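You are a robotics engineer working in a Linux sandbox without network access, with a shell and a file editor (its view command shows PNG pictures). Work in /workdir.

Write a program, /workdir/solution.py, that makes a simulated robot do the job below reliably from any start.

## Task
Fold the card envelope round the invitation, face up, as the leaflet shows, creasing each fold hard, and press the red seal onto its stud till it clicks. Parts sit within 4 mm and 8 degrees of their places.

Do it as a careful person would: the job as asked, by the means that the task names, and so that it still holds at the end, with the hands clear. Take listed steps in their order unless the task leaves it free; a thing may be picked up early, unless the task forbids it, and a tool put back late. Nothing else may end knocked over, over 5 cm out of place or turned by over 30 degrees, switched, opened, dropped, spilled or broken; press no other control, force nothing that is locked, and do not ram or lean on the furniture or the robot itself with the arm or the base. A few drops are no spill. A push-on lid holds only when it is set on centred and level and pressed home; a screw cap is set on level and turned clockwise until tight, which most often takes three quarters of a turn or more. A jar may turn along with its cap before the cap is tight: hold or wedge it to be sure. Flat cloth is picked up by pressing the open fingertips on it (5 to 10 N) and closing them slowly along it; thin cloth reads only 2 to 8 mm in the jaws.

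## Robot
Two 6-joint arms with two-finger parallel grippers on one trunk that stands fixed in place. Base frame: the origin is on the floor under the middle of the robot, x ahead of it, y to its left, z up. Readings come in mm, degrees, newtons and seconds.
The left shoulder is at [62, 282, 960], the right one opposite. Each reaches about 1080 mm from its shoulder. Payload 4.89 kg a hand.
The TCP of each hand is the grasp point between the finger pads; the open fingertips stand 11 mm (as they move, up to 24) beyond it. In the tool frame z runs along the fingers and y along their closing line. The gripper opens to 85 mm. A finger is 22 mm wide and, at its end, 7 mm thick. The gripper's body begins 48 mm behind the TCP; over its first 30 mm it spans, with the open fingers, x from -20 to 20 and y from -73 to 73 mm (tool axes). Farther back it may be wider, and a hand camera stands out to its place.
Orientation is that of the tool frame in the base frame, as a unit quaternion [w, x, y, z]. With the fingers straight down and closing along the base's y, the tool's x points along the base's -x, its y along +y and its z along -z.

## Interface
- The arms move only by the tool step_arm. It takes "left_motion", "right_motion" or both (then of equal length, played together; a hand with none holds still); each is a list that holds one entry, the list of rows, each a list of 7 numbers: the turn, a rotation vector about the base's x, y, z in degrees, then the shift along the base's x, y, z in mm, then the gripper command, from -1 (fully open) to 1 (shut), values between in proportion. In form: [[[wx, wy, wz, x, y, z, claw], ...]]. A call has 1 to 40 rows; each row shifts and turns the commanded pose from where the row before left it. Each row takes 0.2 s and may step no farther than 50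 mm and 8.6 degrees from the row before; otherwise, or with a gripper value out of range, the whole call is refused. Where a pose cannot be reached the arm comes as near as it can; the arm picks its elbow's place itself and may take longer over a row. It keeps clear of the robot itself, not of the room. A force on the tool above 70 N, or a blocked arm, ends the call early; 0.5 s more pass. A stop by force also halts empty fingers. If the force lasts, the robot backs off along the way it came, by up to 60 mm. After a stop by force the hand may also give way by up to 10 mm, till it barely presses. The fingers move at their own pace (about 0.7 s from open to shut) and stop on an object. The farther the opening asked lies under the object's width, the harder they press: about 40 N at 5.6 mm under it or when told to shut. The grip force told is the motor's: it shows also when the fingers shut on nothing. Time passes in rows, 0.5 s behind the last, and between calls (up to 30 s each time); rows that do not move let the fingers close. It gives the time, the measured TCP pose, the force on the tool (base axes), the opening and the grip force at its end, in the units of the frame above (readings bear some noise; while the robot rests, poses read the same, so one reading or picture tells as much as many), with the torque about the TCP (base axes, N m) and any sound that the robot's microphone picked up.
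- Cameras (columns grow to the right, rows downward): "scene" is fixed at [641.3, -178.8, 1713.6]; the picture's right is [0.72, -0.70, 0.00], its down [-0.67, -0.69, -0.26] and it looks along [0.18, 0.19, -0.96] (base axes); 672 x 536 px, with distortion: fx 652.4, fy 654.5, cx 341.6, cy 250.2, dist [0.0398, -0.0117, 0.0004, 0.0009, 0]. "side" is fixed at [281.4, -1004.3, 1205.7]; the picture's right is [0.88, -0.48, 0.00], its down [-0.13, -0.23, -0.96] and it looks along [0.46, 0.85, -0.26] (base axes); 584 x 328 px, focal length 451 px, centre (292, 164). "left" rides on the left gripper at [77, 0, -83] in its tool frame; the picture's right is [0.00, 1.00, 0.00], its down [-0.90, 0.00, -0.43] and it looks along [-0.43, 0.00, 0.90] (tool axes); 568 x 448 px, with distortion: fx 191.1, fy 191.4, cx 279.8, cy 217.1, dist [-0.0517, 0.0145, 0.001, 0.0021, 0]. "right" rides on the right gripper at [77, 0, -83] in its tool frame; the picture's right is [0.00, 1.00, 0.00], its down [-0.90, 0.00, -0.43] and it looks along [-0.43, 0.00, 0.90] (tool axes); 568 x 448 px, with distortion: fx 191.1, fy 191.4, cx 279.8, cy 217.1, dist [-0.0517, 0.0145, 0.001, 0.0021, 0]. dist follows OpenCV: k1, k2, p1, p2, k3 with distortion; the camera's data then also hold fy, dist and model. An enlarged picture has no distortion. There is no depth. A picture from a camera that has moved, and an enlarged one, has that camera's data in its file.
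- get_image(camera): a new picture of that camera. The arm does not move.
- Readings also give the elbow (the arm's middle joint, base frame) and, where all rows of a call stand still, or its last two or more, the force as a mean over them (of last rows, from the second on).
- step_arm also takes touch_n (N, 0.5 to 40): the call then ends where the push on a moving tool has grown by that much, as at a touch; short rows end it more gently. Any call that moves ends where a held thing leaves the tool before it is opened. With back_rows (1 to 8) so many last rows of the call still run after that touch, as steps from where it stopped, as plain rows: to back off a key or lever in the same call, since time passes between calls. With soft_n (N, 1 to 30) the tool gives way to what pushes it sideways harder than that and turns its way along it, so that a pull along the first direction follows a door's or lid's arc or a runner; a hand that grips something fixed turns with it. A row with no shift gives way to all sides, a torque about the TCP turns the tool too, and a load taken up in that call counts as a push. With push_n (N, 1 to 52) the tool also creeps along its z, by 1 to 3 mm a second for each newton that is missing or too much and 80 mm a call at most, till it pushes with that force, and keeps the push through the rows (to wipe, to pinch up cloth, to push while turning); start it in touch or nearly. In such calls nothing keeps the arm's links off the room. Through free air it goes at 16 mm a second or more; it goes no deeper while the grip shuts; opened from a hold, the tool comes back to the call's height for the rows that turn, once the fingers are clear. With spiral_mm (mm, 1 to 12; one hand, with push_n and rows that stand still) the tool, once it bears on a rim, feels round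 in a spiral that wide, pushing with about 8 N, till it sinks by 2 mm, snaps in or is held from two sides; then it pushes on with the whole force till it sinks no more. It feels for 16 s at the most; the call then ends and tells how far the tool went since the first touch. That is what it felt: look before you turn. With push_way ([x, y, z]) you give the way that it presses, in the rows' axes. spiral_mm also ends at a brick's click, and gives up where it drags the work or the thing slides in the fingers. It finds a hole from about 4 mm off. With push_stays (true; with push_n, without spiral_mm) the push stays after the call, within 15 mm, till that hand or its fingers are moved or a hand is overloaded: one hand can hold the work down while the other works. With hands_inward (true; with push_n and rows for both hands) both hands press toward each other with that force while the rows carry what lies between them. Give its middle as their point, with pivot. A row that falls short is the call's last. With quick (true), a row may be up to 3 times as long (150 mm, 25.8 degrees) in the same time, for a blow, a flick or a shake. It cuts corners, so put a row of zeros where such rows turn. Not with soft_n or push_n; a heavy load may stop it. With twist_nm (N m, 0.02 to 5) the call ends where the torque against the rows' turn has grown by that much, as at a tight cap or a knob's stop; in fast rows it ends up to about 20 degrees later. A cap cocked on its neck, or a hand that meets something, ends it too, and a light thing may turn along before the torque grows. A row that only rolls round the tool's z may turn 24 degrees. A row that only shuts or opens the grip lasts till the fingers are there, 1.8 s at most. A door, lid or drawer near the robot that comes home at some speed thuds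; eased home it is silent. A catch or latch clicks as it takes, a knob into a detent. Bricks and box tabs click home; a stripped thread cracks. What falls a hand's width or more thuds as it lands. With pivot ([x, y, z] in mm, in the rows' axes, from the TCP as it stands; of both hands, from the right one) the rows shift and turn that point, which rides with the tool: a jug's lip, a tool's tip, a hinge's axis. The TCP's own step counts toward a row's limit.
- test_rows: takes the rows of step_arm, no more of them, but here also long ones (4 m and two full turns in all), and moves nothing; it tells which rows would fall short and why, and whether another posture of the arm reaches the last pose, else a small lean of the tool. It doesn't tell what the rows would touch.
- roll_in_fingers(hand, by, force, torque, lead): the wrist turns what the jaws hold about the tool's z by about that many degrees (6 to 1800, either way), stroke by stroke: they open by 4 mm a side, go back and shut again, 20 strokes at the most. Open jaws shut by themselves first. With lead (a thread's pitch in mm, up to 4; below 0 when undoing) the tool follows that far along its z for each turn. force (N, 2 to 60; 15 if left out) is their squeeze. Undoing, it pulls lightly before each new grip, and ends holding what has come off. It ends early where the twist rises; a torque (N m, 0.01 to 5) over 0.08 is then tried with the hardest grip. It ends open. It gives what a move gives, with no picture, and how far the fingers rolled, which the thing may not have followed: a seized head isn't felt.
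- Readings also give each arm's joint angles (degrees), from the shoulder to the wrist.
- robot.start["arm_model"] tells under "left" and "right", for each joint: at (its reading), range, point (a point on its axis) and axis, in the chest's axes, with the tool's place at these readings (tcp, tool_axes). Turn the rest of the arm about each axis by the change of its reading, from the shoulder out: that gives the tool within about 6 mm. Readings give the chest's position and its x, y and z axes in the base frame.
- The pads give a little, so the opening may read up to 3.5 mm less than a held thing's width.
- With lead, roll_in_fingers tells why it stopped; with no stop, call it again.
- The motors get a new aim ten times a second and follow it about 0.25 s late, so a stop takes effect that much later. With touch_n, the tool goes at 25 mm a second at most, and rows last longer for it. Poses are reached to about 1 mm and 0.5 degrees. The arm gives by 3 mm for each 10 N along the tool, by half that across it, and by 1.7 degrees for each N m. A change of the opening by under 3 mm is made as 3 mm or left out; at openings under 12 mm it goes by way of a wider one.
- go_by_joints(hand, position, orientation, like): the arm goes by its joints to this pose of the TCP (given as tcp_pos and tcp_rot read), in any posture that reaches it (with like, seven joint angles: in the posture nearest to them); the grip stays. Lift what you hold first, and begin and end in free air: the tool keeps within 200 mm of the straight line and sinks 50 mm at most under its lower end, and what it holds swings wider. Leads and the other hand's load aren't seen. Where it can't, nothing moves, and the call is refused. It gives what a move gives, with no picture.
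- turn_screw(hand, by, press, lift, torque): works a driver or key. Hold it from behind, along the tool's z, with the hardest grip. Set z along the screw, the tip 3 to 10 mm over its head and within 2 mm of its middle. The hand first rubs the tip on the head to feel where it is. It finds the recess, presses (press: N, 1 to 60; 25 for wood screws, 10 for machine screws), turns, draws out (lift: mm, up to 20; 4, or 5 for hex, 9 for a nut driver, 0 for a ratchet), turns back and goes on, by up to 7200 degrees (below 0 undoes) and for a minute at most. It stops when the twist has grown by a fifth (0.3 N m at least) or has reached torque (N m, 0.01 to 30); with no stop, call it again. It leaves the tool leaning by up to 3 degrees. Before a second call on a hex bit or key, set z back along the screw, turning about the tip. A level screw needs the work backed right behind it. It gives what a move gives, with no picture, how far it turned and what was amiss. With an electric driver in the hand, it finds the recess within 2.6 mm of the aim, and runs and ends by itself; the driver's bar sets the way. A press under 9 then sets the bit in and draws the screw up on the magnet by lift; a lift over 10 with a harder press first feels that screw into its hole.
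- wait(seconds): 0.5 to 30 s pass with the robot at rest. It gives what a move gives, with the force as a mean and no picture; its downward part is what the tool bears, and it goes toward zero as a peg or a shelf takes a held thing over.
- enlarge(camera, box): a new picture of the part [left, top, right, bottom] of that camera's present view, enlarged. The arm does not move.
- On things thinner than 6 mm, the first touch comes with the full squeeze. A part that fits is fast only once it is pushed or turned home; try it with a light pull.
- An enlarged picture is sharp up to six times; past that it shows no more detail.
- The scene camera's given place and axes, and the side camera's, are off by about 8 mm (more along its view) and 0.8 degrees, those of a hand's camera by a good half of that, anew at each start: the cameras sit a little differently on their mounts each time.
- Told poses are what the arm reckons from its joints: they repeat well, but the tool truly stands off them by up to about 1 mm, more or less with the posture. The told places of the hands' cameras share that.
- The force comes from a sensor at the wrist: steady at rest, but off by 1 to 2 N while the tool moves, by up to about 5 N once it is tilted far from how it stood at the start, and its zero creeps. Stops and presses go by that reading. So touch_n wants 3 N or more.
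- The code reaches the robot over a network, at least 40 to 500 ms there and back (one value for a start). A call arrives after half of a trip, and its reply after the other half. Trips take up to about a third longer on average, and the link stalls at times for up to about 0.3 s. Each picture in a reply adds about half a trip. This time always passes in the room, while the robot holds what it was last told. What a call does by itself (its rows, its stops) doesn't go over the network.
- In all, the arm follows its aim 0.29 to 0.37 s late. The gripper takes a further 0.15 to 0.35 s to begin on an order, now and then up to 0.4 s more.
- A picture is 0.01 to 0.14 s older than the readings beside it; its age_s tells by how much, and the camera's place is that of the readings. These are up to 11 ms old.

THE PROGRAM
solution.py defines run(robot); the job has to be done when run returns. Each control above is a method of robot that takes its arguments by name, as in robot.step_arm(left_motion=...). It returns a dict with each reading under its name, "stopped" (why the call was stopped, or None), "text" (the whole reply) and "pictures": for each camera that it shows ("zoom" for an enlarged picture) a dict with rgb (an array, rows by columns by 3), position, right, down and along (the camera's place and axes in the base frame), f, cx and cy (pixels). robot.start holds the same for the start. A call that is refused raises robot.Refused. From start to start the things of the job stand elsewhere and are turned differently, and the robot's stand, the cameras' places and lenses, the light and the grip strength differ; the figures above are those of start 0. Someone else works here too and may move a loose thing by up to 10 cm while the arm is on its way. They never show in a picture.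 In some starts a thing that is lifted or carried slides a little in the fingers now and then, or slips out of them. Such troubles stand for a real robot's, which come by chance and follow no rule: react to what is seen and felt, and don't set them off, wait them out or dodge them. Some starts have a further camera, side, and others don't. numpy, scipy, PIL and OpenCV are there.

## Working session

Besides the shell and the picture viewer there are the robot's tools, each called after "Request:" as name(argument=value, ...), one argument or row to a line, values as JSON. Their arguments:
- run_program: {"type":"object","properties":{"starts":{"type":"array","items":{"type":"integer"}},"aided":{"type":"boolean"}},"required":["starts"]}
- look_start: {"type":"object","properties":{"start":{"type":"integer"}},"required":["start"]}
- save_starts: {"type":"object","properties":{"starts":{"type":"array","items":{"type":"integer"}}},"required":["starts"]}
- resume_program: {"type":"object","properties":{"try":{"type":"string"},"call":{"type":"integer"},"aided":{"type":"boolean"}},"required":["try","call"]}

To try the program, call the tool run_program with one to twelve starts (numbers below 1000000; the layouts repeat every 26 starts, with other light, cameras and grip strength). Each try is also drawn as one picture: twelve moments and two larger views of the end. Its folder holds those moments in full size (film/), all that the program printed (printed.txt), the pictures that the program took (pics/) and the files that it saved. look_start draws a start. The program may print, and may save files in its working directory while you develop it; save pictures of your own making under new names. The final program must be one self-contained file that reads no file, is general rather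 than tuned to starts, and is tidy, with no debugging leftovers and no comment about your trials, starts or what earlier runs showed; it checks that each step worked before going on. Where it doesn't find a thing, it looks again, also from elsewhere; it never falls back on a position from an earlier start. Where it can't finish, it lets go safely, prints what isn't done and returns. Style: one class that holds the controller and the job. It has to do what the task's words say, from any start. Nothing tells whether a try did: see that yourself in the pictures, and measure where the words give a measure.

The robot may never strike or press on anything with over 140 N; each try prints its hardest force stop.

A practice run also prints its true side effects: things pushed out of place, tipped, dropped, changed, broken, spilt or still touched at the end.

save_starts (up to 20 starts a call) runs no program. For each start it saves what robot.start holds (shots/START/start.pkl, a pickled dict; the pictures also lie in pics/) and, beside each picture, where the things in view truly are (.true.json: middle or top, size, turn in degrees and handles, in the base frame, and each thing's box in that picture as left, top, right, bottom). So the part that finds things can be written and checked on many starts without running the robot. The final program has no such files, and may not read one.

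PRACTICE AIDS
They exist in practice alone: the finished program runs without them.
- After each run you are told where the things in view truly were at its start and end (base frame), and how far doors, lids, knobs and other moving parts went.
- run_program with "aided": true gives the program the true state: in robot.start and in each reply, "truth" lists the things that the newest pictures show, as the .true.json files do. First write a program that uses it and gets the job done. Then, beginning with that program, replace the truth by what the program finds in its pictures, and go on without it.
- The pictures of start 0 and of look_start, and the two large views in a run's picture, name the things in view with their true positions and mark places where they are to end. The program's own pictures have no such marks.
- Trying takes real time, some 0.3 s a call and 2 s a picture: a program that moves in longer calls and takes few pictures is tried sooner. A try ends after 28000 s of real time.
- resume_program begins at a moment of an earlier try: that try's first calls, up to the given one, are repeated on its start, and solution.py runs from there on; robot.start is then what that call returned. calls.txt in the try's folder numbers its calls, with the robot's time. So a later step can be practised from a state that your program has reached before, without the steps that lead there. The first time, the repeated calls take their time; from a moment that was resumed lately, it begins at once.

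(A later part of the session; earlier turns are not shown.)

```bash
cd /workdir && sed -n 296,600p main_v2.py
```

```text
        self.state = {**self.state, **self.robot.enlarge(camera=name, box=[int(round(v)) for v in (*low, *high)])}
        return self.make_view(name, self.state["pictures"]["zoom"])

    def edges(self, view, outline, part, span, extra):
        """Find the part's edge across each piece of an outline: piece numbers, pixels and normals."""
        weights, least, channel = LOOKS[part]
        ends, scale = self.project(view, outline, extra)
        along = ends[:, 1] - ends[:, 0]
        along /= np.linalg.norm(along, axis=1, keepdims=True) + 1e-9
        normal = np.c_[-along[:, 1], along[:, 0]]
        pitch = max(1.0, 0.5 / np.median(scale))
        count = int(span / np.median(scale) / pitch) + 1
        pixels = ends.mean(1)[:, None] + pitch * np.arange(-count - 6, count + 7)[:, None] * normal[:, None]
        hue, level = (sliding_window_view(
            np.mean([self.sample(image, pixels + k * pitch * along[:, None]) for k in (-1.5, 0, 1.5)], 0), 13, 1)
            for image in (view["log"] @ np.float32(weights), view["rgb"][..., channel].copy()))
        step = np.median(hue[..., :4], -1) - hue[..., 9:].max(-1)
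        brighter = level[..., 3] > 1.25 * level[..., 9]
        score = np.where((step > least) & brighter, level[..., 5] - level[..., 7], 0)
        pieces = np.flatnonzero(score.max(1) > 0)
        best = score[pieces].argmax(1)
        slope = np.maximum(-np.diff(level[pieces, best, 3:10]), 0) ** 2
        offset = pitch * (best - count + slope @ np.arange(-2.5, 3) / slope.sum(1))
        return pieces, ends.mean(1)[pieces] + offset[:, None] * normal[pieces], normal[pieces]

    def fit(self, views, part, shape, guess, spread, spans=(8, 4, 2), calibrate=False):
        """Fit shape(values, eye) to a part's edges; give the values and, per view, the pieces found.

        Each hand view may shift a little by itself. With calibrate, the cameras' mounts are fitted too.
        """
        count = len(guess)
        owners = [view["name"] for view in views]
        groups = [([k], POSTURE_SPREAD) for k, name in enumerate(owners) if name in HANDS]
        mounts = sorted(set(owners)) if calibrate else []
        groups += [([k for k, owner in enumerate(owners) if owner == name], MOUNT_SPREAD[name]) for name in mounts]
        share = np.array([[k in members for members, _ in groups] for k in range(len(views))], float)
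        scale = np.concatenate([spread, *(widths for _, widths in groups)])
        eyes = [self.camera(view)[0] for view in views]

        def unpack(x):
            x = x * scale
            return guess + x[:count], share @ x[count:].reshape(-1, 6)

        def misses(x, found):
            values, extras = unpack(x)
            out = []
            for view, eye, extra, (pieces, pixels, normals) in zip(views, eyes, extras, found):
                expected, size = self.project(view, shape(values, eye)[pieces].mean(1), extra)
                out.append(((pixels - expected) * normals).sum(1) * size)
            return out

        def cost(x, found, soft):
            miss = np.concatenate(misses(x, found))
            return np.r_[np.sign(miss) * np.sqrt(np.log1p((miss / soft) ** 2)) * soft / 0.7, x]

        x = np.zeros(len(scale))
        for span in spans:
            values, extras = unpack(x)
            found = [self.edges(view, shape(values, eye), part, span, extra)
                     for view, eye, extra in zip(views, eyes, extras)]
            x = least_squares(cost, x, args=(found, max(0.5, span / 4)), max_nfev=8).x
        values = unpack(x)[0]
        hits = np.zeros((len(views), len(shape(values, eyes[0]))), bool)
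        for row, (pieces, _, _), miss in zip(hits, found, misses(x, found)):
            row[pieces[np.abs(miss) < 1.2]] = True
        for name, trim in zip(mounts[::-1], (x * scale)[count:].reshape(-1, 6)[::-1]):
            self.trim[name] = self.trim[name] + trim
        return values, hits

    def search(self, views, part, corners, around, half, turns):
        """The frame near a given one in which a flat polygon best matches the part's colour."""
        pitch = 2.5
        line = np.arange(-half, half + 1, pitch)
        grid = np.stack([*np.meshgrid(line, line), np.zeros((len(line),) * 2)], -1)
        layers = []
        for view in views:
            layer = self.sample(view["log"] @ np.float32(LOOKS[part][0]), self.project(view, self.place(grid, around))[0])
            known = np.isfinite(layer)
            layers.append(np.where(known, layer - np.median(layer[known]), 0) if known.any() else np.zeros_like(layer))
        evidence = np.mean(layers, 0).astype(np.float32)
        radius = int(np.linalg.norm(corners[:, :2], axis=1).max() / pitch) + 6
        results = []
        for angle in turns:
            body = np.zeros((2 * radius + 1,) * 2, np.float32)
            cv2.fillPoly(body, [np.int32(np.round((corners @ self.turn(angle).T)[:, :2] / pitch + radius))], 1.0)
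            response = cv2.filter2D(evidence, -1, body - cv2.GaussianBlur(body, (0, 0), 2.5),
                                    borderType=cv2.BORDER_REPLICATE)
            _, score, _, (column, row) = cv2.minMaxLoc(response)
            results.append((score, *self.place(grid[row, column], around), around[3] + angle))
        return np.array(max(results)[1:])

    @staticmethod
    def blobs(mask):
        """Pixels of the filled patches of a mask, the largest first."""
        mask = cv2.morphologyEx(mask.astype(np.uint8), cv2.MORPH_OPEN, np.ones((3, 3)))
        count, labels = cv2.connectedComponents(cv2.dilate(mask, np.ones((7, 7))))
        patches = [cv2.convexHull(cv2.findNonZero(mask * (labels == k)))[:, 0].astype(np.float32)
                   for k in range(1, count)]
        return sorted(patches, key=cv2.contourArea, reverse=True)

    # ---------------------------------------------------------------- finding the envelope

    def envelope_outline(self, frame, angles, eye):
        """Edges of the open flaps at these angles, and of the folds made, as seen from an eye."""
        parts = []
        for name, angle in zip(self.open_flaps, angles):
            flap = FLAPS[name]
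            cos, sin = np.cos(np.radians(angle)), np.sin(np.radians(angle))
            out, along, under = self.rims[name][..., 0], self.rims[name][..., 1], flap["height"] - PANEL_THICK
            points = np.stack([flap["hinge"] + out * cos + under * sin, along,
                               flap["height"] + out * sin - under * cos], -1)
            parts.append(points @ self.turn(flap["azimuth"]).T)
        for name in self.folded:
            flap = FLAPS[name]
            outside = (self.local(eye, frame) @ self.turn(flap["azimuth"]))[0] > flap["hinge"]
            height = 0.5 if outside else 2 * flap["height"]
            along = np.arange(-52.0, 52.0, 4.0)[:, None] + [0, 4]
            points = np.stack([np.full_like(along, flap["hinge"]), along, np.full_like(along, height)], -1)
            parts.append(points @ self.turn(flap["azimuth"]).T)
        return self.place(np.vstack(parts), frame)

    def fit_envelope(self, views, guess, spans=(8, 4, 2), height_spread=0.01, calibrate=False):
        angles = list(self.open_flaps.values())
        values, hits = self.fit(views, "envelope", lambda v, eye: self.envelope_outline(v[:4], v[4:], eye),
                                np.r_[guess, angles], [30, 30, height_spread, 10] + [1.0] * len(angles),
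                                spans, calibrate)
        return values[:4], hits

    def search_envelope(self, views, around):
        corners = []
        for name in ("top", "left", "long", "right"):
            flap = FLAPS[name]
            rim = self.mirrored(flap["shape"] if name in self.open_flaps else flap["shape"][:1])
            rim = rim * [0.96, 1] + [flap["hinge"], 0]
            corners.append(np.c_[rim, np.zeros(len(rim))] @ self.turn(flap["azimuth"]).T)
        raised = np.r_[8 * UP, 0]
        return self.search(views, "envelope", np.vstack(corners), around + raised, 260, range(-45, 46, 5)) - raised

    def find_mat(self, view):
        """The frame of the green mat; its known size gives its distance."""
        red, green, blue = np.moveaxis(view["log"], -1, 0)
        eye = self.camera(view)[0]
        for hull in self.blobs((green - red > 0.25) & (green > blue))[:3]:
            flat = self.on_level(view, hull, eye[2] - 1000)
            middle, sides, angle = cv2.minAreaRect(flat[:, :2].astype(np.float32))
            ratios = np.array(MAT_SIZE) / np.maximum(sorted(sides), 1)
            if abs(ratios[0] / ratios[1] - 1) < 0.04 and ratios[0] < 2.5:
                centre = eye + (np.r_[middle, eye[2] - 1000] - eye) * ratios.mean()
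                return np.r_[centre, (angle + 45) % 90 - 45]
        return None

    def first_sight(self):
        """Find the envelope roughly, drawing the hands back if they hide the mat."""
        for _ in range(3):
            for name in sorted(self.lenses, key=lambda camera: camera != "scene"):
                view = self.look(name)
                mat = self.find_mat(view)
                if mat is not None:
                    return self.search_envelope([view], mat)
            for hand in HANDS:
                position, rot = self.pose(hand)
                self.move(hand, (position + [-70, 0, 30], rot), jaws=85)
        raise RuntimeError("the mat is not in sight")

    def survey(self):
        """Calibrate the cameras on the open envelope and feel for the height of the mat."""
        self.trim = {name: np.zeros(6) for name in self.trim}
        self.home = self.env = self.first_sight()
        self.go_standby(*HANDS)
        views = [self.look("scene", self.env[:3], 210)]
        for hand in ("right", "left"):
            for point, stance in SURVEY[hand]:
                self.move(hand, self.tip_at(point, stance), jaws=85)
                views.append(self.look(hand, self.env[:3], 200))
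            self.go_standby(hand)
        self.env, hits = self.fit_envelope(views, self.env, (45, 25, 12, 6, 3, 2), 25, calibrate=True)
        if hits.mean(1).min() < 0.3:
            raise RuntimeError("the views of the envelope do not agree")
        spot, stance = (-115, 105, 0), (-65, 40, 25)
        self.hover("left", spot, stance, 40)
        self.move("left", self.tip_at(np.add(spot, 12 * UP), stance), step=12)
        self.press("left", 10)
        self.env[2] = self.pose("left")[0][2] - 20.8
        self.trim = {name: np.zeros(6) for name in self.trim}
        self.env = self.fit_envelope(views, self.env, (25, 12, 6, 3, 2), calibrate=True)[0]
        self.home = self.env.copy()
        self.go_standby("left")

    def track(self, *cameras):
        """Measure the envelope's frame again; give the views and how far it has moved."""
        before = self.env
        views = [self.look(name, before[:3], 175 if self.open_flaps else 110) for name in cameras]
        frame, hits = self.fit_envelope(views, before)
        if hits.any(0).mean() < 0.55:
            views = [self.look(name, self.home[:3], 300) for name in {"scene", *cameras}]
            frame, hits = self.fit_envelope(views, self.search_envelope(views, self.home), (16, 8, 4, 2))
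            if hits.any(0).mean() < 0.35:
                raise RuntimeError("the envelope is not in sight")
        self.env = frame
        return views, np.linalg.norm(frame[:2] - before[:2]) + abs(frame[3] - before[3])

    def inspect(self):
        """Measure the envelope from above with the hands out of the way; give the view from above."""
        self.go_standby("right")
        for _ in range(3):
            self.move("left", self.tip_at(*OVERHEAD))
            views, moved = self.track("left", "scene")
            if moved < 20:
                return views
        raise RuntimeError("the envelope does not lie still")

    # ---------------------------------------------------------------- the invitation

    def card_outline(self, frame):
        x, y = CARD_HALF
        return self.place(self.segments([(x, -y, 0), (x, y, 0), (-x, y, 0), (-x, -y, 0), (x, -y, 0)]), frame)

    def fit_card(self, views, guess, spans=(8, 4, 2)):
        """The frame of the level invitation's face, or None."""
        frame, hits = self.fit(views, "card", lambda v, eye: self.card_outline(v), guess, [20, 20, 0.5, 10], spans)
        return frame if hits.any(0).mean() > 0.55 else None

    def search_card(self, views, around, half):
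        rim = self.card_outline(np.zeros(4))[:, 0]
        return self.fit_card(views, self.search(views, "card", rim, around, half, range(-45, 46, 5)), (10, 5, 2))

    def find_card(self):
        """The invitation on its stand, measured from close by."""
        around = np.r_[self.place((-20, -220, STAND_HEIGHT + CARD_THICK), self.home), self.home[3]]
        card = self.search_card([self.look(name, around[:3], 220) for name in ("scene", "right")], around, 170)
        if card is None:
            raise RuntimeError("the invitation is not in sight")
        self.move("right", self.tip_at((-65, 50, 100), (0, 30, 90), card), jaws=24)
        card = self.fit_card([self.look(name, card[:3], 100) for name in ("right", "scene")], card)
        if card is None:
            raise RuntimeError("the invitation has moved")
        return card

    def pick_card(self):
        """Slide a finger under the overhang, tip the invitation to the slope of the jaws and shut them."""
        card, stance = self.find_card(), (0, 57, 90)
        before = self.tip_at((-85, 0, -3), stance, card, 24)
        self.move("right", self.tip_at((-110, 0, 90), stance, card, 24), before)
        for inward in (-68, -35):
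            self.move("right", self.tip_at((inward, 0, -3), stance, card, 24), step=8, touch_n=8)
            now = self.fit_card([self.look(name, card[:3], 100) for name in ("scene", "right", "left")], card)
            if now is None or np.linalg.norm((now - card)[[0, 1, 3]]) > 4:
                self.move("right", before, step=8)
                raise RuntimeError("the invitation has moved")
        stance = (0, 65, 90)
        self.move("right", self.tip_at((-31, 0, 30.6), stance, card, 24), step=5)
        self.grip("right", 0)
        self.card_taken = True
        self.move("right", self.tip_at((-31, 0, 55), stance, card), step=10)
        if not self.holds("right"):
            raise RuntimeError("the jaws missed the invitation")

    def held_card(self, guess):
        """The invitation's middle and turn in the plane of the right jaws, from the TCP."""
        position, rot = self.pose("right")
        axes = np.array([rot[:, 2], -rot[:, 0], -rot[:, 1]])
        views = [self.look(name, position + guess[0] * axes[0], 110) for name in ("left", "scene")]

        def shape(values, eye):
            return position + self.card_outline([*values[:2], CARD_THICK / 2, values[2]]) @ axes

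        values, hits = self.fit(views, "card", shape, guess, [15, 15, 15], (20, 10, 5, 2))
        if hits.any(0).mean() < 0.5:
            raise RuntimeError("the invitation is not in the hand")
        return values

    def card_at(self, held, far_edge, slope):
        """The TCP pose that holds the invitation with its far edge at a point, dipping by a slope."""
        rot = self.orient((0, 90 - slope, 90))
        axes = np.array([rot[:, 2], -rot[:, 0], -rot[:, 1]])
        middle = self.place(far_edge) - CARD_HALF[0] * axes[0]
        axes = self.turn(held[2]) @ axes
        return middle - held[:2] @ axes[:2], np.array([-axes[1], -axes[2], axes[0]]).T

    def lay_card(self):
        """Set the far edge on the panel and let the near edge slide down the lower finger."""
        far, slope = CARD_HALF[0] - 5, 28
        held = np.array([CARD_HALF[0] + 7, 0, 0])
        for height in (45, 14, 3.5):
            for _ in range(3):
                self.move("right", self.card_at(held, (far, 0, height), slope), step=20 if height > 40 else 8)
                before, held = held, self.held_card(held)
                if self.track("left", "scene")[1] + np.linalg.norm(held - before) < 2:
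                    break
        self.grip("right", 24)
        poses, overlap = [], self.reach(0) + CARD_HALF[0] + 1 - held[0]
        for share in np.linspace(0, 1, 9)[1:]:
            dip, steep = np.radians(22 - 13.5 * share), np.radians(slope + 30 * share)
            edge = np.array([far, 0, 2]) + 2 * CARD_HALF[0] * np.array([-np.cos(dip), 0, np.sin(dip)])
            finger, across = np.array([[np.cos(steep), 0, -np.sin(steep)], [np.sin(steep), 0, np.cos(steep)]])
            tip = edge + overlap * (1 - 0.2 * share) * finger + 12 * across
            poses.append(self.tip_at(tip, (0, 90 - np.degrees(steep), 90), jaws=24))
        self.move("right", *poses)
        stance = (0, 60 - slope, 90)
        self.move("right", *(self.tip_at(tip + away, stance, jaws=24) for away in ((-12, 0, 4), (-26, 0, 22))), step=3)

    def card_offset(self):
        """How the invitation lies on the panel, as x, y and turn; None if it is not there."""
        views = self.inspect()
        card = self.search_card(views, self.env + [0, 0, PANEL_THICK + CARD_THICK, 0], 130)
```

```bash
cd /workdir && cp main_v2.py solution.py && python3 -c "import solution"
```

```text
(no output)
```

Request:
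run_program(
  starts=[2066,2067,2068,2069,2070,2071,2072,2073,2074,2075,2076,2077],
  aided=false,
)

```text
start 2066: the program ran to its end; ended at 419 s after 291 calls; force stops 0; side effects: none; picture: runs/029_start2066/film.png
truly, at the start (base frame, mm): card envelope middle [814.0, 43.0, 751.0], turned -92.0 degrees; thick invitation middle [806.0, -202.0, 789.0], turned -92.0 degrees; red seal middle [833.0, 359.0, 753.0], turned -11.0 degrees; card envelope left flap middle [817.0, 125.0, 759.0], turned to 19.9 degrees (shut 180.0, open 0.0); card envelope long flap middle [709.0, 47.0, 761.0], turned to 13.6 degrees (shut 180.0, open 0.0); card envelope right flap middle [811.0, -40.0, 759.0], turned to 19.9 degrees (shut 180.0, open 0.0)
truly, at the end (base frame, mm): card envelope middle [815.0, 45.0, 751.0], turned -92.0 degrees; thick invitation middle [816.0, 44.0, 752.0], turned -93.0 degrees; red seal middle [820.0, 44.0, 764.0], turned -10.0 degrees; card envelope left flap middle [817.0, 79.0, 754.0], turned to 179.7 degrees (shut 180.0, open 0.0); card envelope long flap middle [796.0, 45.0, 756.0], turned to 180.1 degrees (shut 180.0, open 0.0); card envelope top flap middle [840.0, 43.0, 758.0], turned to 179.7 degrees (shut 180.0, open 0.0); envelope board middle [797.0, 43.0, 764.0], turned -92.0 degrees; card envelope right flap middle [814.0, 10.0, 754.0], turned to 179.7 degrees (shut 180.0, open 0.0); envelope leaflet middle [1126.0, 111.0, 873.0], turned -85.0 degrees; yellow t-shirt middle [979.0, -474.0, 772.0], its own corners (two of the hem, then the upper outer ends) [[974.0, -394.0, 741.0], [983.0, -466.0, 741.0], [881.0, -523.0, 741.0], [1056.0, -419.0, 741.0]], the middle of its top edge [957.0, -557.0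, 745.0], 20% lying open
truly, parts that move: card envelope left flap turns from 180 (shut) to 0 (open) degrees: 19.9 at the start, 19.9 to 180.1 on the way, 179.7 at the end; card envelope long flap turns from 180 (shut) to 0 (open) degrees: 13.6 at the start, 13.5 to 180.1 on the way, 180.1 at the end; card envelope right flap turns from 180 (shut) to 0 (open) degrees: 19.9 at the start, 19.9 to 180.1 on the way, 179.7 at the end; card envelope top flap turns from 180 (shut) to 0 (open) degrees: 14.6 at the start, 14.6 to 180.1 on the way, 179.7 at the end
The envelope is folded and sealed.

start 2067: the program ran to its end; ended at 483 s after 292 calls; force stops 0; side effects: none; picture: runs/029_start2067/film.png
truly, at the start (base frame, mm): card envelope middle [813.0, 120.0, 751.0], turned -90.0 degrees; thick invitation middle [815.0, -125.0, 789.0], turned -90.0 degrees; red seal middle [831.0, 385.0, 753.0], turned -21.0 degrees; card envelope long flap middle [708.0, 120.0, 761.0], turned to 13.6 degrees (shut 180.0, open 0.0); card envelope right flap middle [813.0, 37.0, 759.0], turned to 19.9 degrees (shut 180.0, open 0.0); card envelope left flap middle [813.0, 202.0, 759.0], turned to 19.9 degrees (shut 180.0, open 0.0)
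truly, at the end (base frame, mm): card envelope middle [814.0, 121.0, 751.0], turned -90.0 degrees; thick invitation middle [814.0, 120.0, 752.0], turned -90.0 degrees; red seal middle [819.0, 121.0, 764.0], turned -20.0 degrees; card envelope left flap middle [814.0, 155.0, 754.0], turned to 179.7 degrees (shut 180.0, open 0.0); card envelope long flap middle [795.0, 121.0, 756.0], turned to 180.1 degrees (shut 180.0, open 0.0); card envelope top flap middle [839.0, 120.0, 758.0], turned to 179.7 degrees (shut 180.0, open 0.0); envelope board middle [796.0, 120.0, 764.0], turned -90.0 degrees; card envelope right flap middle [814.0, 86.0, 754.0], turned to 179.7 degrees (shut 180.0, open 0.0); yellow t-shirt middle [979.0, -374.0, 772.0], its own corners (two of the hem, then the upper outer ends) [[974.0, -294.0, 741.0], [983.0, -366.0, 741.0], [881.0, -423.0, 741.0], [1056.0, -319.0, 741.0]], the middle of its top edge [957.0, -457.0, 745.0], 20% lying open; envelope leaflet middle [1108.0, 195.0, 873.0], turned -94.0 degrees
truly, parts that move: card envelope long flap turns from 180 (shut) to 0 (open) degrees: 13.6 at the start, 13.6 to 180.1 on the way, 180.1 at the end; card envelope right flap turns from 180 (shut) to 0 (open) degrees: 19.9 at the start, 19.9 to 180.1 on the way, 179.7 at the end; card envelope left flap turns from 180 (shut) to 0 (open) degrees: 19.9 at the start, 19.9 to 180.1 on the way, 179.7 at the end; card envelope top flap turns from 180 (shut) to 0 (open) degrees: 14.6 at the start, 14.6 to 180.1 on the way, 179.7 at the end
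The envelope is folded and sealed.

start 2068: the program ran to its end; ended at 549 s after 295 calls; force stops 0; side effects: none; picture: runs/029_start2068/film.png
truly, at the start (base frame, mm): card envelope middle [811.0, 56.0, 751.0], turned -88.0 degrees; thick invitation middle [822.0, -189.0, 789.0], turned -88.0 degrees; red seal middle [787.0, 256.0, 753.0], turned 142.0 degrees; card envelope left flap middle [807.0, 138.0, 759.0], turned to 19.9 degrees (shut 180.0, open 0.0); card envelope long flap middle [705.0, 52.0, 761.0], turned to 13.6 degrees (shut 180.0, open 0.0); envelope board middle [793.0, 55.0, 764.0], turned -88.0 degrees; card envelope right flap middle [814.0, -27.0, 759.0], turned to 19.9 degrees (shut 180.0, open 0.0); card envelope top flap middle [911.0, 59.0, 761.0], turned to 14.6 degrees (shut 180.0, open 0.0)
truly, at the end (base frame, mm): card envelope middle [812.0, 56.0, 751.0], turned -88.0 degrees; thick invitation middle [812.0, 56.0, 752.0], turned -88.0 degrees; red seal middle [817.0, 57.0, 764.0], turned 143.0 degrees; card envelope left flap middle [811.0, 91.0, 754.0], turned to 179.7 degrees (shut 180.0, open 0.0); card envelope long flap middle [792.0, 56.0, 756.0], turned to 180.1 degrees (shut 180.0, open 0.0); card envelope top flap middle [837.0, 57.0, 758.0], turned to 179.7 degrees (shut 180.0, open 0.0); envelope board middle [793.0, 55.0, 764.0], turned -88.0 degrees; card envelope right flap middle [814.0, 22.0, 754.0], turned to 179.7 degrees (shut 180.0, open 0.0); yellow t-shirt middle [979.0, -474.0, 772.0], its own corners (two of the hem, then the upper outer ends) [[974.0, -394.0, 741.0], [983.0, -466.0, 741.0], [881.0, -523.0, 741.0], [1056.0, -419.0, 741.0]], the middle of its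 top edge [957.0, -557.0, 745.0], 20% lying open; envelope leaflet middle [1135.0, -96.0, 873.0], turned -96.0 degrees
truly, parts that move: card envelope left flap turns from 180 (shut) to 0 (open) degrees: 19.9 at the start, 19.5 to 180.1 on the way, 179.7 at the end; card envelope long flap turns from 180 (shut) to 0 (open) degrees: 13.6 at the start, 13.6 to 180.1 on the way, 180.1 at the end; card envelope right flap turns from 180 (shut) to 0 (open) degrees: 19.9 at the start, 19.6 to 180.1 on the way, 179.7 at the end; card envelope top flap turns from 180 (shut) to 0 (open) degrees: 14.6 at the start, 14.6 to 180.1 on the way, 179.7 at the end
The envelope is folded and sealed.

start 2069: the program ran to its end; ended at 540 s after 306 calls; force stops 0; side effects: none; picture: runs/029_start2069/film.png
truly, at the start (base frame, mm): card envelope middle [854.0, 66.0, 751.0], turned -90.0 degrees; thick invitation middle [854.0, -179.0, 789.0], turned -90.0 degrees; red seal middle [872.0, 357.0, 753.0], turned 155.0 degrees; card envelope long flap middle [749.0, 67.0, 761.0], turned to 13.6 degrees (shut 180.0, open 0.0); card envelope left flap middle [855.0, 149.0, 759.0], turned to 19.9 degrees (shut 180.0, open 0.0); envelope board middle [836.0, 66.0, 764.0], turned -90.0 degrees
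truly, at the end (base frame, mm): card envelope middle [856.0, 66.0, 751.0], turned -90.0 degrees; thick invitation middle [856.0, 66.0, 752.0], turned -90.0 degrees; red seal middle [861.0, 66.0, 764.0], turned 149.0 degrees; card envelope left flap middle [856.0, 101.0, 754.0], turned to 179.7 degrees (shut 180.0, open 0.0); card envelope long flap middle [836.0, 66.0, 756.0], turned to 180.1 degrees (shut 180.0, open 0.0); card envelope top flap middle [881.0, 66.0, 758.0], turned to 179.7 degrees (shut 180.0, open 0.0); envelope board middle [837.0, 66.0, 764.0], turned -90.0 degrees; card envelope right flap middle [856.0, 32.0, 754.0], turned to 179.7 degrees (shut 180.0, open 0.0); yellow t-shirt middle [1029.0, -474.0, 772.0], its own corners (two of the hem, then the upper outer ends) [[1024.0, -394.0, 741.0], [1033.0, -466.0, 741.0], [931.0, -523.0, 741.0], [1106.0, -419.0, 741.0]], the middle of its top edge [1007.0, -557.0, 745.0], 20% lying open; envelope leaflet middle [1145.0, -36.0, 873.0], turned -88.0 degrees
truly, parts that move: card envelope long flap turns from 180 (shut) to 0 (open) degrees: 13.6 at the start, 13.6 to 180.1 on the way, 180.1 at the end; card envelope left flap turns from 180 (shut) to 0 (open) degrees: 19.9 at the start, 19.9 to 180.1 on the way, 179.7 at the end; card envelope top flap turns from 180 (shut) to 0 (open) degrees: 14.6 at the start, 14.6 to 180.1 on the way, 179.7 at the end; card envelope right flap turns from 180 (shut) to 0 (open) degrees: 19.9 at the start, 19.2 to 180.1 on the way, 179.7 at the end
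press the seal on: the left hand was stopped: stopped in row 9 (left hand): the held thing left the tool; the commanded pose is now the measured one
The envelope is folded and sealed.

start 2070: the program ran to its end; ended at 438 s after 291 calls; force stops 0; side effects: none; picture: runs/029_start2070/film.png
truly, at the start (base frame, mm): card envelope middle [858.0, 66.0, 751.0], turned -92.0 degrees; thick invitation middle [851.0, -179.0, 789.0], turned -92.0 degrees; red seal middle [863.0, 348.0, 753.0], turned -104.0 degrees; card envelope left flap middle [861.0, 148.0, 759.0], turned to 19.9 degrees (shut 180.0, open 0.0); card envelope long flap middle [752.0, 70.0, 761.0], turned to 13.6 degrees (shut 180.0, open 0.0); envelope board middle [840.0, 66.0, 764.0], turned -92.0 degrees; card envelope right flap middle [855.0, -17.0, 759.0], turned to 19.9 degrees (shut 180.0, open 0.0); card envelope top flap middle [958.0, 62.0, 761.0], turned to 14.6 degrees (shut 180.0, open 0.0)
truly, at the end (base frame, mm): card envelope middle [858.0, 66.0, 751.0], turned -92.0 degrees; thick invitation middle [859.0, 65.0, 752.0], turned -93.0 degrees; red seal middle [863.0, 66.0, 764.0], turned -103.0 degrees; card envelope left flap middle [860.0, 101.0, 754.0], turned to 179.7 degrees (shut 180.0, open 0.0); card envelope long flap middle [838.0, 67.0, 756.0], turned to 180.1 degrees (shut 180.0, open 0.0); card envelope top flap middle [883.0, 65.0, 758.0], turned to 179.7 degrees (shut 180.0, open 0.0); envelope board middle [840.0, 67.0, 764.0], turned -92.0 degrees; card envelope right flap middle [857.0, 31.0, 754.0], turned to 179.7 degrees (shut 180.0, open 0.0); yellow t-shirt middle [1029.0, -474.0, 772.0], its own corners (two of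 the hem, then the upper outer ends) [[1024.0, -394.0, 741.0], [1033.0, -466.0, 741.0], [931.0, -523.0, 741.0], [1106.0, -419.0, 741.0]], the middle of its top edge [1007.0, -557.0, 745.0], 20% lying open; envelope leaflet middle [1149.0, -40.0, 873.0], turned -89.0 degrees
truly, parts that move: card envelope left flap turns from 180 (shut) to 0 (open) degrees: 19.9 at the start, 19.9 to 180.1 on the way, 179.7 at the end; card envelope long flap turns from 180 (shut) to 0 (open) degrees: 13.6 at the start, 13.6 to 180.1 on the way, 180.1 at the end; card envelope right flap turns from 180 (shut) to 0 (open) degrees: 19.9 at the start, 19.2 to 180.1 on the way, 179.7 at the end; card envelope top flap turns from 180 (shut) to 0 (open) degrees: 14.6 at the start, 14.6 to 180.1 on the way, 179.7 at the end
The envelope is folded and sealed.

start 2071: the program ran to its end; ended at 457 s after 277 calls; force stops 0; side effects: none; picture: runs/029_start2071/film.png
truly, at the start (base frame, mm): card envelope middle [814.0, 34.0, 751.0], turned -90.0 degrees; thick invitation middle [817.0, -211.0, 789.0], turned -90.0 degrees; red seal middle [781.0, 222.0, 753.0], turned -102.0 degrees; card envelope long flap middle [709.0, 33.0, 761.0], turned to 13.6 degrees (shut 180.0, open 0.0); card envelope left flap middle [814.0, 116.0, 759.0], turned to 19.9 degrees (shut 180.0, open 0.0); card envelope right flap middle [815.0, -49.0, 759.0], turned to 19.9 degrees (shut 180.0, open 0.0)
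truly, at the end (base frame, mm): card envelope middle [816.0, 35.0, 751.0], turned -90.0 degrees; thick invitation middle [816.0, 35.0, 752.0], turned -90.0 degrees; red seal middle [821.0, 35.0, 764.0], turned -102.0 degrees; card envelope left flap middle [815.0, 69.0, 754.0], turned to 179.7 degrees (shut 180.0, open 0.0); card envelope long flap middle [796.0, 35.0, 756.0], turned to 180.1 degrees (shut 180.0, open 0.0); card envelope top flap middle [841.0, 35.0, 758.0], turned to 179.7 degrees (shut 180.0, open 0.0); envelope board middle [797.0, 34.0, 764.0], turned -90.0 degrees; card envelope right flap middle [816.0, 0.0, 754.0], turned to 179.7 degrees (shut 180.0, open 0.0); yellow t-shirt middle [979.0, -474.0, 772.0], its own corners (two of the hem, then the upper outer ends) [[974.0, -394.0, 741.0], [983.0, -466.0, 741.0], [881.0, -523.0, 741.0], [1056.0, -419.0, 741.0]], the middle of its top edge [957.0, -557.0, 745.0], 20% lying open
truly, parts that move: card envelope long flap turns from 180 (shut) to 0 (open) degrees: 13.6 at the start, 13.6 to 180.1 on the way, 180.1 at the end; card envelope left flap turns from 180 (shut) to 0 (open) degrees: 19.9 at the start, 19.9 to 180.1 on the way, 179.7 at the end; card envelope right flap turns from 180 (shut) to 0 (open) degrees: 19.9 at the start, 19.5 to 180.1 on the way, 179.7 at the end; card envelope top flap turns from 180 (shut) to 0 (open) degrees: 14.6 at the start, 14.6 to 180.1 on the way, 179.7 at the end
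The envelope is folded and sealed.

start 2072: the program ran to its end; ended at 422 s after 288 calls; force stops 0; side effects: none; picture: runs/029_start2072/film.png
truly, at the start (base frame, mm): card envelope middle [815.0, 20.0, 751.0], turned -91.0 degrees; thick invitation middle [811.0, -225.0, 789.0], turned -91.0 degrees; red seal middle [749.0, 287.0, 753.0], turned -37.0 degrees; card envelope long flap middle [710.0, 22.0, 761.0], turned to 13.6 degrees (shut 180.0, open 0.0); card envelope left flap middle [817.0, 102.0, 759.0], turned to 19.9 degrees (shut 180.0, open 0.0)
truly, at the end (base frame, mm): card envelope middle [817.0, 20.0, 751.0], turned -91.0 degrees; thick invitation middle [818.0, 20.0, 752.0], turned -92.0 degrees; red seal middle [822.0, 20.0, 764.0], turned -36.0 degrees; card envelope left flap middle [817.0, 55.0, 754.0], turned to 179.7 degrees (shut 180.0, open 0.0); card envelope long flap middle [797.0, 21.0, 756.0], turned to 180.1 degrees (shut 180.0, open 0.0); card envelope top flap middle [842.0, 19.0, 758.0], turned to 179.7 degrees (shut 180.0, open 0.0); envelope board middle [797.0, 20.0, 764.0], turned -91.0 degrees; card envelope right flap middle [816.0, -14.0, 754.0], turned to 179.7 degrees (shut 180.0, open 0.0); yellow t-shirt middle [979.0, -473.0, 772.0], its own corners (two of the hem, then the upper outer ends) [[975.0, -394.0, 741.0], [983.0, -466.0, 741.0], [881.0, -522.0, 741.0], [1056.0, -418.0, 741.0]], the middle of its top edge [957.0, -557.0, 745.0], 20% lying open
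truly, parts that move: card envelope long flap turns from 180 (shut) to 0 (open) degrees: 13.6 at the start, 13.6 to 180.1 on the way, 180.1 at the end; card envelope left flap turns from 180 (shut) to 0 (open) degrees: 19.9 at the start, 19.8 to 180.1 on the way, 179.7 at the end; card envelope top flap turns from 180 (shut) to 0 (open) degrees: 14.6 at the start, 14.6 to 180.1 on the way, 179.7 at the end; card envelope right flap turns from 180 (shut) to 0 (open) degrees: 19.9 at the start, 19.4 to 180.1 on the way, 179.7 at the end
The envelope is folded and sealed.

start 2073: the program ran to its end; ended at 431 s after 288 calls; force stops 0; side effects: none; picture: runs/029_start2073/film.png
truly, at the start (base frame, mm): card envelope middle [859.0, 87.0, 751.0], turned -89.0 degrees; thick invitation middle [867.0, -158.0, 789.0], turned -89.0 degrees; red seal middle [845.0, 294.0, 753.0], turned -79.0 degrees; card envelope right flap middle [861.0, 4.0, 759.0], turned to 19.9 degrees (shut 180.0, open 0.0); card envelope long flap middle [753.0, 84.0, 761.0], turned to 13.6 degrees (shut 180.0, open 0.0); envelope board middle [841.0, 86.0, 764.0], turned -89.0 degrees; card envelope left flap middle [856.0, 169.0, 759.0], turned to 19.9 degrees (shut 180.0, open 0.0)
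truly, at the end (base frame, mm): card envelope middle [861.0, 87.0, 751.0], turned -89.0 degrees; thick invitation middle [861.0, 87.0, 752.0], turned -89.0 degrees; red seal middle [866.0, 88.0, 764.0], turned -80.0 degrees; card envelope left flap middle [860.0, 122.0, 754.0], turned to 179.7 degrees (shut 180.0, open 0.0); card envelope long flap middle [841.0, 87.0, 756.0], turned to 180.1 degrees (shut 180.0, open 0.0); card envelope top flap middle [886.0, 88.0, 758.0], turned to 179.7 degrees (shut 180.0, open 0.0); envelope board middle [841.0, 86.0, 764.0], turned -89.0 degrees; card envelope right flap middle [862.0, 53.0, 754.0], turned to 179.7 degrees (shut 180.0, open 0.0); yellow t-shirt middle [1029.0, -424.0, 772.0], its own corners (two of the hem, then the upper outer ends) [[1024.0, -344.0, 741.0], [1033.0, -416.0, 741.0], [931.0, -473.0, 741.0], [1106.0, -369.0, 741.0]], the middle of its top edge [1007.0, -507.0, 745.0], 20% lying open; envelope leaflet middle [1205.0, 83.0, 873.0], turned -103.0 degrees
truly, parts that move: card envelope right flap turns from 180 (shut) to 0 (open) degrees: 19.9 at the start, 19.9 to 180.1 on the way, 179.7 at the end; card envelope long flap turns from 180 (shut) to 0 (open) degrees: 13.6 at the start, 13.6 to 180.1 on the way, 180.1 at the end; card envelope left flap turns from 180 (shut) to 0 (open) degrees: 19.9 at the start, 19.9 to 180.1 on the way, 179.7 at the end; card envelope top flap turns from 180 (shut) to 0 (open) degrees: 14.6 at the start, 14.6 to 180.1 on the way, 179.7 at the end
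The envelope is folded and sealed.

start 2074: the program ran to its end; ended at 414 s after 291 calls; force stops 0; side effects: none; picture: runs/029_start2074/film.png
truly, at the start (base frame, mm): card envelope middle [804.0, 31.0, 751.0], turned -88.0 degrees; thick invitation middle [812.0, -214.0, 789.0], turned -88.0 degrees; red seal middle [770.0, 249.0, 753.0], turned -142.0 degrees; card envelope long flap middle [698.0, 28.0, 761.0], turned to 13.6 degrees (shut 180.0, open 0.0); card envelope left flap middle [801.0, 114.0, 759.0], turned to 19.9 degrees (shut 180.0, open 0.0); envelope board middle [786.0, 31.0, 764.0], turned -88.0 degrees
truly, at the end (base frame, mm): card envelope middle [805.0, 31.0, 751.0], turned -89.0 degrees; thick invitation middle [806.0, 32.0, 752.0], turned -89.0 degrees; red seal middle [810.0, 31.0, 764.0], turned -145.0 degrees; card envelope left flap middle [804.0, 66.0, 754.0], turned to 179.7 degrees (shut 180.0, open 0.0); card envelope long flap middle [785.0, 31.0, 756.0], turned to 180.1 degrees (shut 180.0, open 0.0); card envelope top flap middle [830.0, 32.0, 758.0], turned to 179.7 degrees (shut 180.0, open 0.0); envelope board middle [786.0, 31.0, 764.0], turned -88.0 degrees; card envelope right flap middle [805.0, -3.0, 754.0], turned to 179.7 degrees (shut 180.0, open 0.0); yellow t-shirt middle [979.0, -474.0, 772.0], its own corners (two of the hem, then the upper outer ends) [[974.0, -394.0, 741.0], [983.0, -466.0, 741.0], [881.0, -523.0, 741.0], [1056.0, -419.0, 741.0]], the middle of its top edge [957.0, -557.0, 745.0], 20% lying open; envelope leaflet middle [1151.0, 52.0, 873.0], turned -109.0 degrees
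truly, parts that move: card envelope long flap turns from 180 (shut) to 0 (open) degrees: 13.6 at the start, 13.6 to 180.1 on the way, 180.1 at the end; card envelope left flap turns from 180 (shut) to 0 (open) degrees: 19.9 at the start, 19.7 to 180.1 on the way, 179.7 at the end; card envelope top flap turns from 180 (shut) to 0 (open) degrees: 14.6 at the start, 14.6 to 180.1 on the way, 179.7 at the end; card envelope right flap turns from 180 (shut) to 0 (open) degrees: 19.9 at the start, 19.3 to 180.1 on the way, 179.7 at the end
The envelope is folded and sealed.

start 2075: the program ran to its end; ended at 444 s after 297 calls; force stops 0; side effects: none; picture: runs/029_start2075/film.png
truly, at the start (base frame, mm): card envelope middle [806.0, 113.0, 751.0], turned -88.0 degrees; thick invitation middle [817.0, -132.0, 789.0], turned -88.0 degrees; red seal middle [724.0, 383.0, 753.0], turned -86.0 degrees; card envelope left flap middle [803.0, 195.0, 759.0], turned to 19.9 degrees (shut 180.0, open 0.0); card envelope long flap middle [701.0, 109.0, 761.0], turned to 13.6 degrees (shut 180.0, open 0.0); card envelope right flap middle [809.0, 30.0, 759.0], turned to 19.9 degrees (shut 180.0, open 0.0)
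truly, at the end (base frame, mm): card envelope middle [808.0, 114.0, 751.0], turned -88.0 degrees; thick invitation middle [809.0, 114.0, 752.0], turned -89.0 degrees; red seal middle [813.0, 114.0, 764.0], turned -84.0 degrees; card envelope left flap middle [807.0, 148.0, 754.0], turned to 179.7 degrees (shut 180.0, open 0.0); card envelope long flap middle [788.0, 113.0, 756.0], turned to 180.1 degrees (shut 180.0, open 0.0); card envelope top flap middle [833.0, 114.0, 758.0], turned to 179.7 degrees (shut 180.0, open 0.0); envelope board middle [788.0, 112.0, 764.0], turned -88.0 degrees; card envelope right flap middle [809.0, 79.0, 754.0], turned to 179.7 degrees (shut 180.0, open 0.0); yellow t-shirt middle [979.0, -424.0, 772.0], its own corners (two of the hem, then the upper outer ends) [[974.0, -344.0, 741.0], [983.0, -416.0, 741.0], [881.0, -473.0, 741.0], [1056.0, -369.0, 741.0]], the middle of its top edge [957.0, -507.0, 745.0], 20% lying open
truly, parts that move: card envelope left flap turns from 180 (shut) to 0 (open) degrees: 19.9 at the start, 19.9 to 180.1 on the way, 179.7 at the end; card envelope long flap turns from 180 (shut) to 0 (open) degrees: 13.6 at the start, 13.6 to 180.1 on the way, 180.1 at the end; card envelope right flap turns from 180 (shut) to 0 (open) degrees: 19.9 at the start, 9.8 to 180.1 on the way, 179.7 at the end; card envelope top flap turns from 180 (shut) to 0 (open) degrees: 14.6 at the start, 14.6 to 180.1 on the way, 179.7 at the end
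The envelope is folded and sealed.

start 2076: the program ran to its end; ended at 439 s after 289 calls; force stops 0; side effects: none; picture: runs/029_start2076/film.png
truly, at the start (base frame, mm): card envelope middle [803.0, 61.0, 751.0], turned -92.0 degrees; thick invitation middle [797.0, -184.0, 789.0], turned -92.0 degrees; red seal middle [734.0, 318.0, 753.0], turned -54.0 degrees; card envelope left flap middle [806.0, 143.0, 759.0], turned to 19.9 degrees (shut 180.0, open 0.0); card envelope long flap middle [698.0, 64.0, 761.0], turned to 13.6 degrees (shut 180.0, open 0.0); envelope board middle [785.0, 61.0, 764.0], turned -92.0 degrees; card envelope right flap middle [800.0, -22.0, 759.0], turned to 19.9 degrees (shut 180.0, open 0.0)
truly, at the end (base frame, mm): card envelope middle [805.0, 61.0, 751.0], turned -92.0 degrees; thick invitation middle [805.0, 61.0, 752.0], turned -92.0 degrees; red seal middle [810.0, 61.0, 764.0], turned -53.0 degrees; card envelope left flap middle [806.0, 96.0, 754.0], turned to 179.7 degrees (shut 180.0, open 0.0); card envelope long flap middle [785.0, 62.0, 756.0], turned to 180.1 degrees (shut 180.0, open 0.0); card envelope top flap middle [830.0, 60.0, 758.0], turned to 179.7 degrees (shut 180.0, open 0.0); envelope board middle [786.0, 61.0, 764.0], turned -92.0 degrees; card envelope right flap middle [803.0, 26.0, 754.0], turned to 179.7 degrees (shut 180.0, open 0.0); yellow t-shirt middle [979.0, -474.0, 772.0], its own corners (two of the hem, then the upper outer ends) [[974.0, -394.0, 741.0], [983.0, -466.0, 741.0], [881.0, -523.0, 741.0], [1056.0, -419.0, 741.0]], the middle of its top edge [957.0, -557.0, 745.0], 20% lying open
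truly, parts that move: card envelope left flap turns from 180 (shut) to 0 (open) degrees: 19.9 at the start, 19.9 to 180.1 on the way, 179.7 at the end; card envelope long flap turns from 180 (shut) to 0 (open) degrees: 13.6 at the start, 13.6 to 180.1 on the way, 180.1 at the end; card envelope right flap turns from 180 (shut) to 0 (open) degrees: 19.9 at the start, 19.9 to 180.1 on the way, 179.7 at the end; card envelope top flap turns from 180 (shut) to 0 (open) degrees: 14.6 at the start, 14.6 to 180.1 on the way, 179.7 at the end
The envelope is folded and sealed.

start 2077: the program ran to its end; ended at 455 s after 287 calls; force stops 0; side effects: none; picture: runs/029_start2077/film.png
truly, at the start (base frame, mm): card envelope middle [855.0, 20.0, 751.0], turned -90.0 degrees; thick invitation middle [856.0, -225.0, 789.0], turned -90.0 degrees; red seal middle [830.0, 213.0, 753.0], turned 16.0 degrees; card envelope right flap middle [855.0, -63.0, 759.0], turned to 19.9 degrees (shut 180.0, open 0.0); card envelope long flap middle [750.0, 20.0, 761.0], turned to 13.6 degrees (shut 180.0, open 0.0); card envelope left flap middle [856.0, 102.0, 759.0], turned to 19.9 degrees (shut 180.0, open 0.0); envelope board middle [837.0, 20.0, 764.0], turned -90.0 degrees
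truly, at the end (base frame, mm): card envelope middle [856.0, 20.0, 751.0], turned -90.0 degrees; thick invitation middle [857.0, 20.0, 752.0], turned -91.0 degrees; red seal middle [861.0, 20.0, 764.0], turned 14.0 degrees; card envelope left flap middle [856.0, 54.0, 754.0], turned to 179.7 degrees (shut 180.0, open 0.0); card envelope long flap middle [836.0, 20.0, 756.0], turned to 180.1 degrees (shut 180.0, open 0.0); card envelope top flap middle [881.0, 19.0, 758.0], turned to 179.7 degrees (shut 180.0, open 0.0); envelope board middle [838.0, 20.0, 764.0], turned -90.0 degrees; card envelope right flap middle [856.0, -15.0, 754.0], turned to 179.7 degrees (shut 180.0, open 0.0); envelope leaflet middle [1148.0, 108.0, 873.0], turned -91.0 degrees; yellow t-shirt middle [1029.0, -474.0, 772.0], its own corners (two of the hem, then the upper outer ends) [[1024.0, -394.0, 741.0], [1033.0, -466.0, 741.0], [931.0, -523.0, 741.0], [1106.0, -419.0, 741.0]], the middle of its top edge [1007.0, -557.0, 745.0], 20% lying open
truly, parts that move: card envelope right flap turns from 180 (shut) to 0 (open) degrees: 19.9 at the start, 19.4 to 180.1 on the way, 179.7 at the end; card envelope long flap turns from 180 (shut) to 0 (open) degrees: 13.6 at the start, 13.6 to 180.1 on the way, 180.1 at the end; card envelope left flap turns from 180 (shut) to 0 (open) degrees: 19.9 at the start, 19.9 to 180.1 on the way, 179.7 at the end; card envelope top flap turns from 180 (shut) to 0 (open) degrees: 14.6 at the start, 14.6 to 180.1 on the way, 179.7 at the end
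The envelope is folded and sealed.
```

View /workdir/runs/029_start2069/film.png

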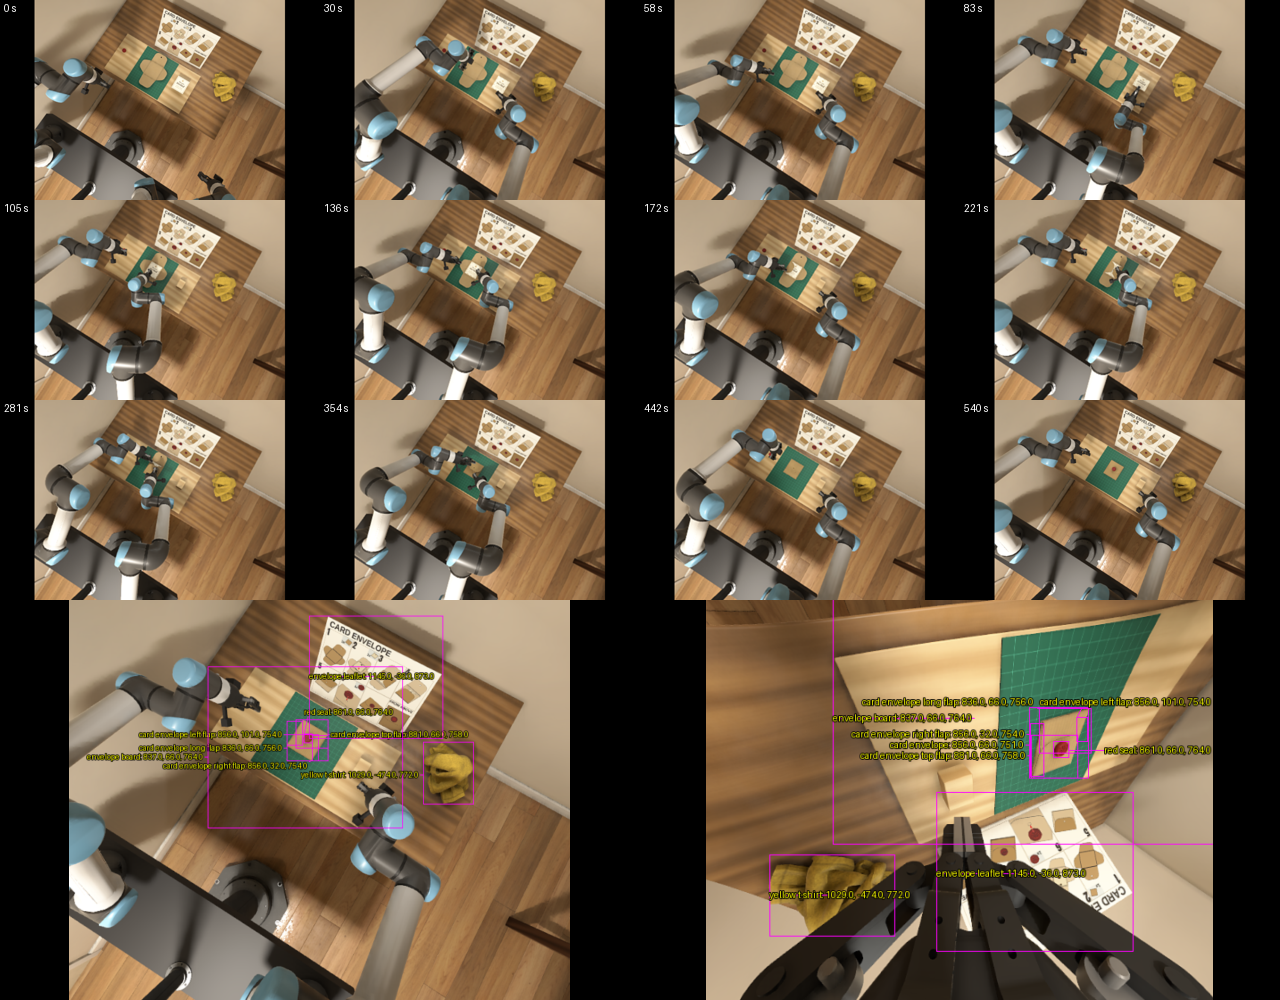

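```bash
cd /workdir; cmp solution.py main_v2.py && echo same; ls runs/029_start2069 runs/029_start2069/pics | head -120; sed -n 225,306p runs/029_start2069/calls.txt | cut -c1-200
```

```text
same
runs/029_start2069:
calls.txt
film
film.png
pics
printed.txt
solution.py

runs/029_start2069/pics:
000_left.json
000_left.png
000_right.json
000_right.png
000_scene.json
000_scene.png
000_side.json
000_side.png
001_zoom.json
001_zoom.png
005_zoom.json
005_zoom.png
007_zoom.json
007_zoom.png
010_zoom.json
010_zoom.png
013_zoom.json
013_zoom.png
017_zoom.json
017_zoom.png
020_zoom.json
020_zoom.png
022_zoom.json
022_zoom.png
032_zoom.json
032_zoom.png
033_zoom.json
033_zoom.png
036_zoom.json
036_zoom.png
037_zoom.json
037_zoom.png
041_zoom.json
041_zoom.png
042_zoom.json
042_zoom.png
043_zoom.json
043_zoom.png
045_zoom.json
045_zoom.png
046_zoom.json
046_zoom.png
047_zoom.json
047_zoom.png
054_zoom.json
054_zoom.png
055_zoom.json
055_zoom.png
056_zoom.json
056_zoom.png
058_zoom.json
058_zoom.png
060_zoom.json
060_zoom.png
061_zoom.json
061_zoom.png
062_zoom.json
062_zoom.png
063_zoom.json
063_zoom.png
066_zoom.json
066_zoom.png
067_zoom.json
067_zoom.png
068_zoom.json
068_zoom.png
069_zoom.json
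069_zoom.png
071_zoom.json
071_zoom.png
072_zoom.json
072_zoom.png
073_zoom.json
073_zoom.png
075_zoom.json
075_zoom.png
083_zoom.json
083_zoom.png
084_zoom.json
084_zoom.png
090_zoom.json
090_zoom.png
091_zoom.json
091_zoom.png
092_zoom.json
092_zoom.png
097_zoom.json
097_zoom.png
098_zoom.json
098_zoom.png
099_zoom.json
099_zoom.png
129_zoom.json
129_zoom.png
130_zoom.json
130_zoom.png
135_zoom.json
135_zoom.png
136_zoom.json
136_zoom.png
138_zoom.json
138_zoom.png
142_zoom.json
142_zoom.png
143_zoom.json
143_zoom.png
144_zoom.json
144_zoom.png
172_zoom.json
172_zoom.png
173_zoom.json
225 409.1 s step_arm
226 409.5 s enlarge
227 411.0 s step_arm
228 411.3 s enlarge
229 414.3 s step_arm
230 417.9 s step_arm
231 419.5 s step_arm
232 419.8 s enlarge
233 421.3 s step_arm
234 422.7 s step_arm
235 425.2 s step_arm
236 427.7 s step_arm
237 432.5 s step_arm
238 434.1 s step_arm
239 435.6 s step_arm
240 437.2 s step_arm
241 437.5 s enlarge
242 442.3 s step_arm
243 442.6 s enlarge
244 444.1 s step_arm
245 444.4 s enlarge
246 447.4 s step_arm
247 451.1 s step_arm
248 452.6 s step_arm
249 452.9 s enlarge
250 454.5 s step_arm
251 455.9 s step_arm
252 457.2 s step_arm
253 459.0 s step_arm
254 462.4 s step_arm
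255 465.1 s step_arm
256 465.4 s enlarge
257 465.9 s enlarge
258 466.3 s enlarge
259 468.1 s step_arm
260 469.7 s step_arm
261 471.6 s step_arm
262 471.9 s enlarge
263 472.4 s enlarge
264 472.9 s enlarge
265 475.2 s step_arm
266 475.5 s enlarge
267 476.0 s enlarge
268 476.5 s enlarge
269 479.3 s step_arm
270 480.7 s step_arm
271 482.0 s step_arm
272 483.4 s step_arm
273 485.4 s step_arm
274 487.4 s step_arm
275 488.8 s step_arm
276 490.1 s step_arm
277 491.5 s step_arm
278 493.5 s step_arm
279 495.5 s step_arm
280 497.4 s step_arm
281 499.4 s step_arm
282 501.0 s step_arm
283 502.9 s step_arm
284 507.7 s step_arm
285 509.7 s step_arm
286 512.7 s step_arm
287 514.3 s step_arm
288 516.2 s step_arm
289 516.6 s enlarge
290 517.1 s enlarge
291 519.1 s step_arm
292 520.5 s step_arm
293 522.1 s step_arm
294 524.0 s step_arm
295 526.4 s step_arm
296 528.0 s step_arm
297 530.0 s step_arm
298 531.8 s step_arm
299 532.1 s enlarge
300 532.5 s enlarge
301 534.4 s step_arm
302 535.8 s step_arm
303 536.1 s enlarge
304 536.6 s enlarge
305 537.2 s enlarge
306 539.5 s step_arm
```

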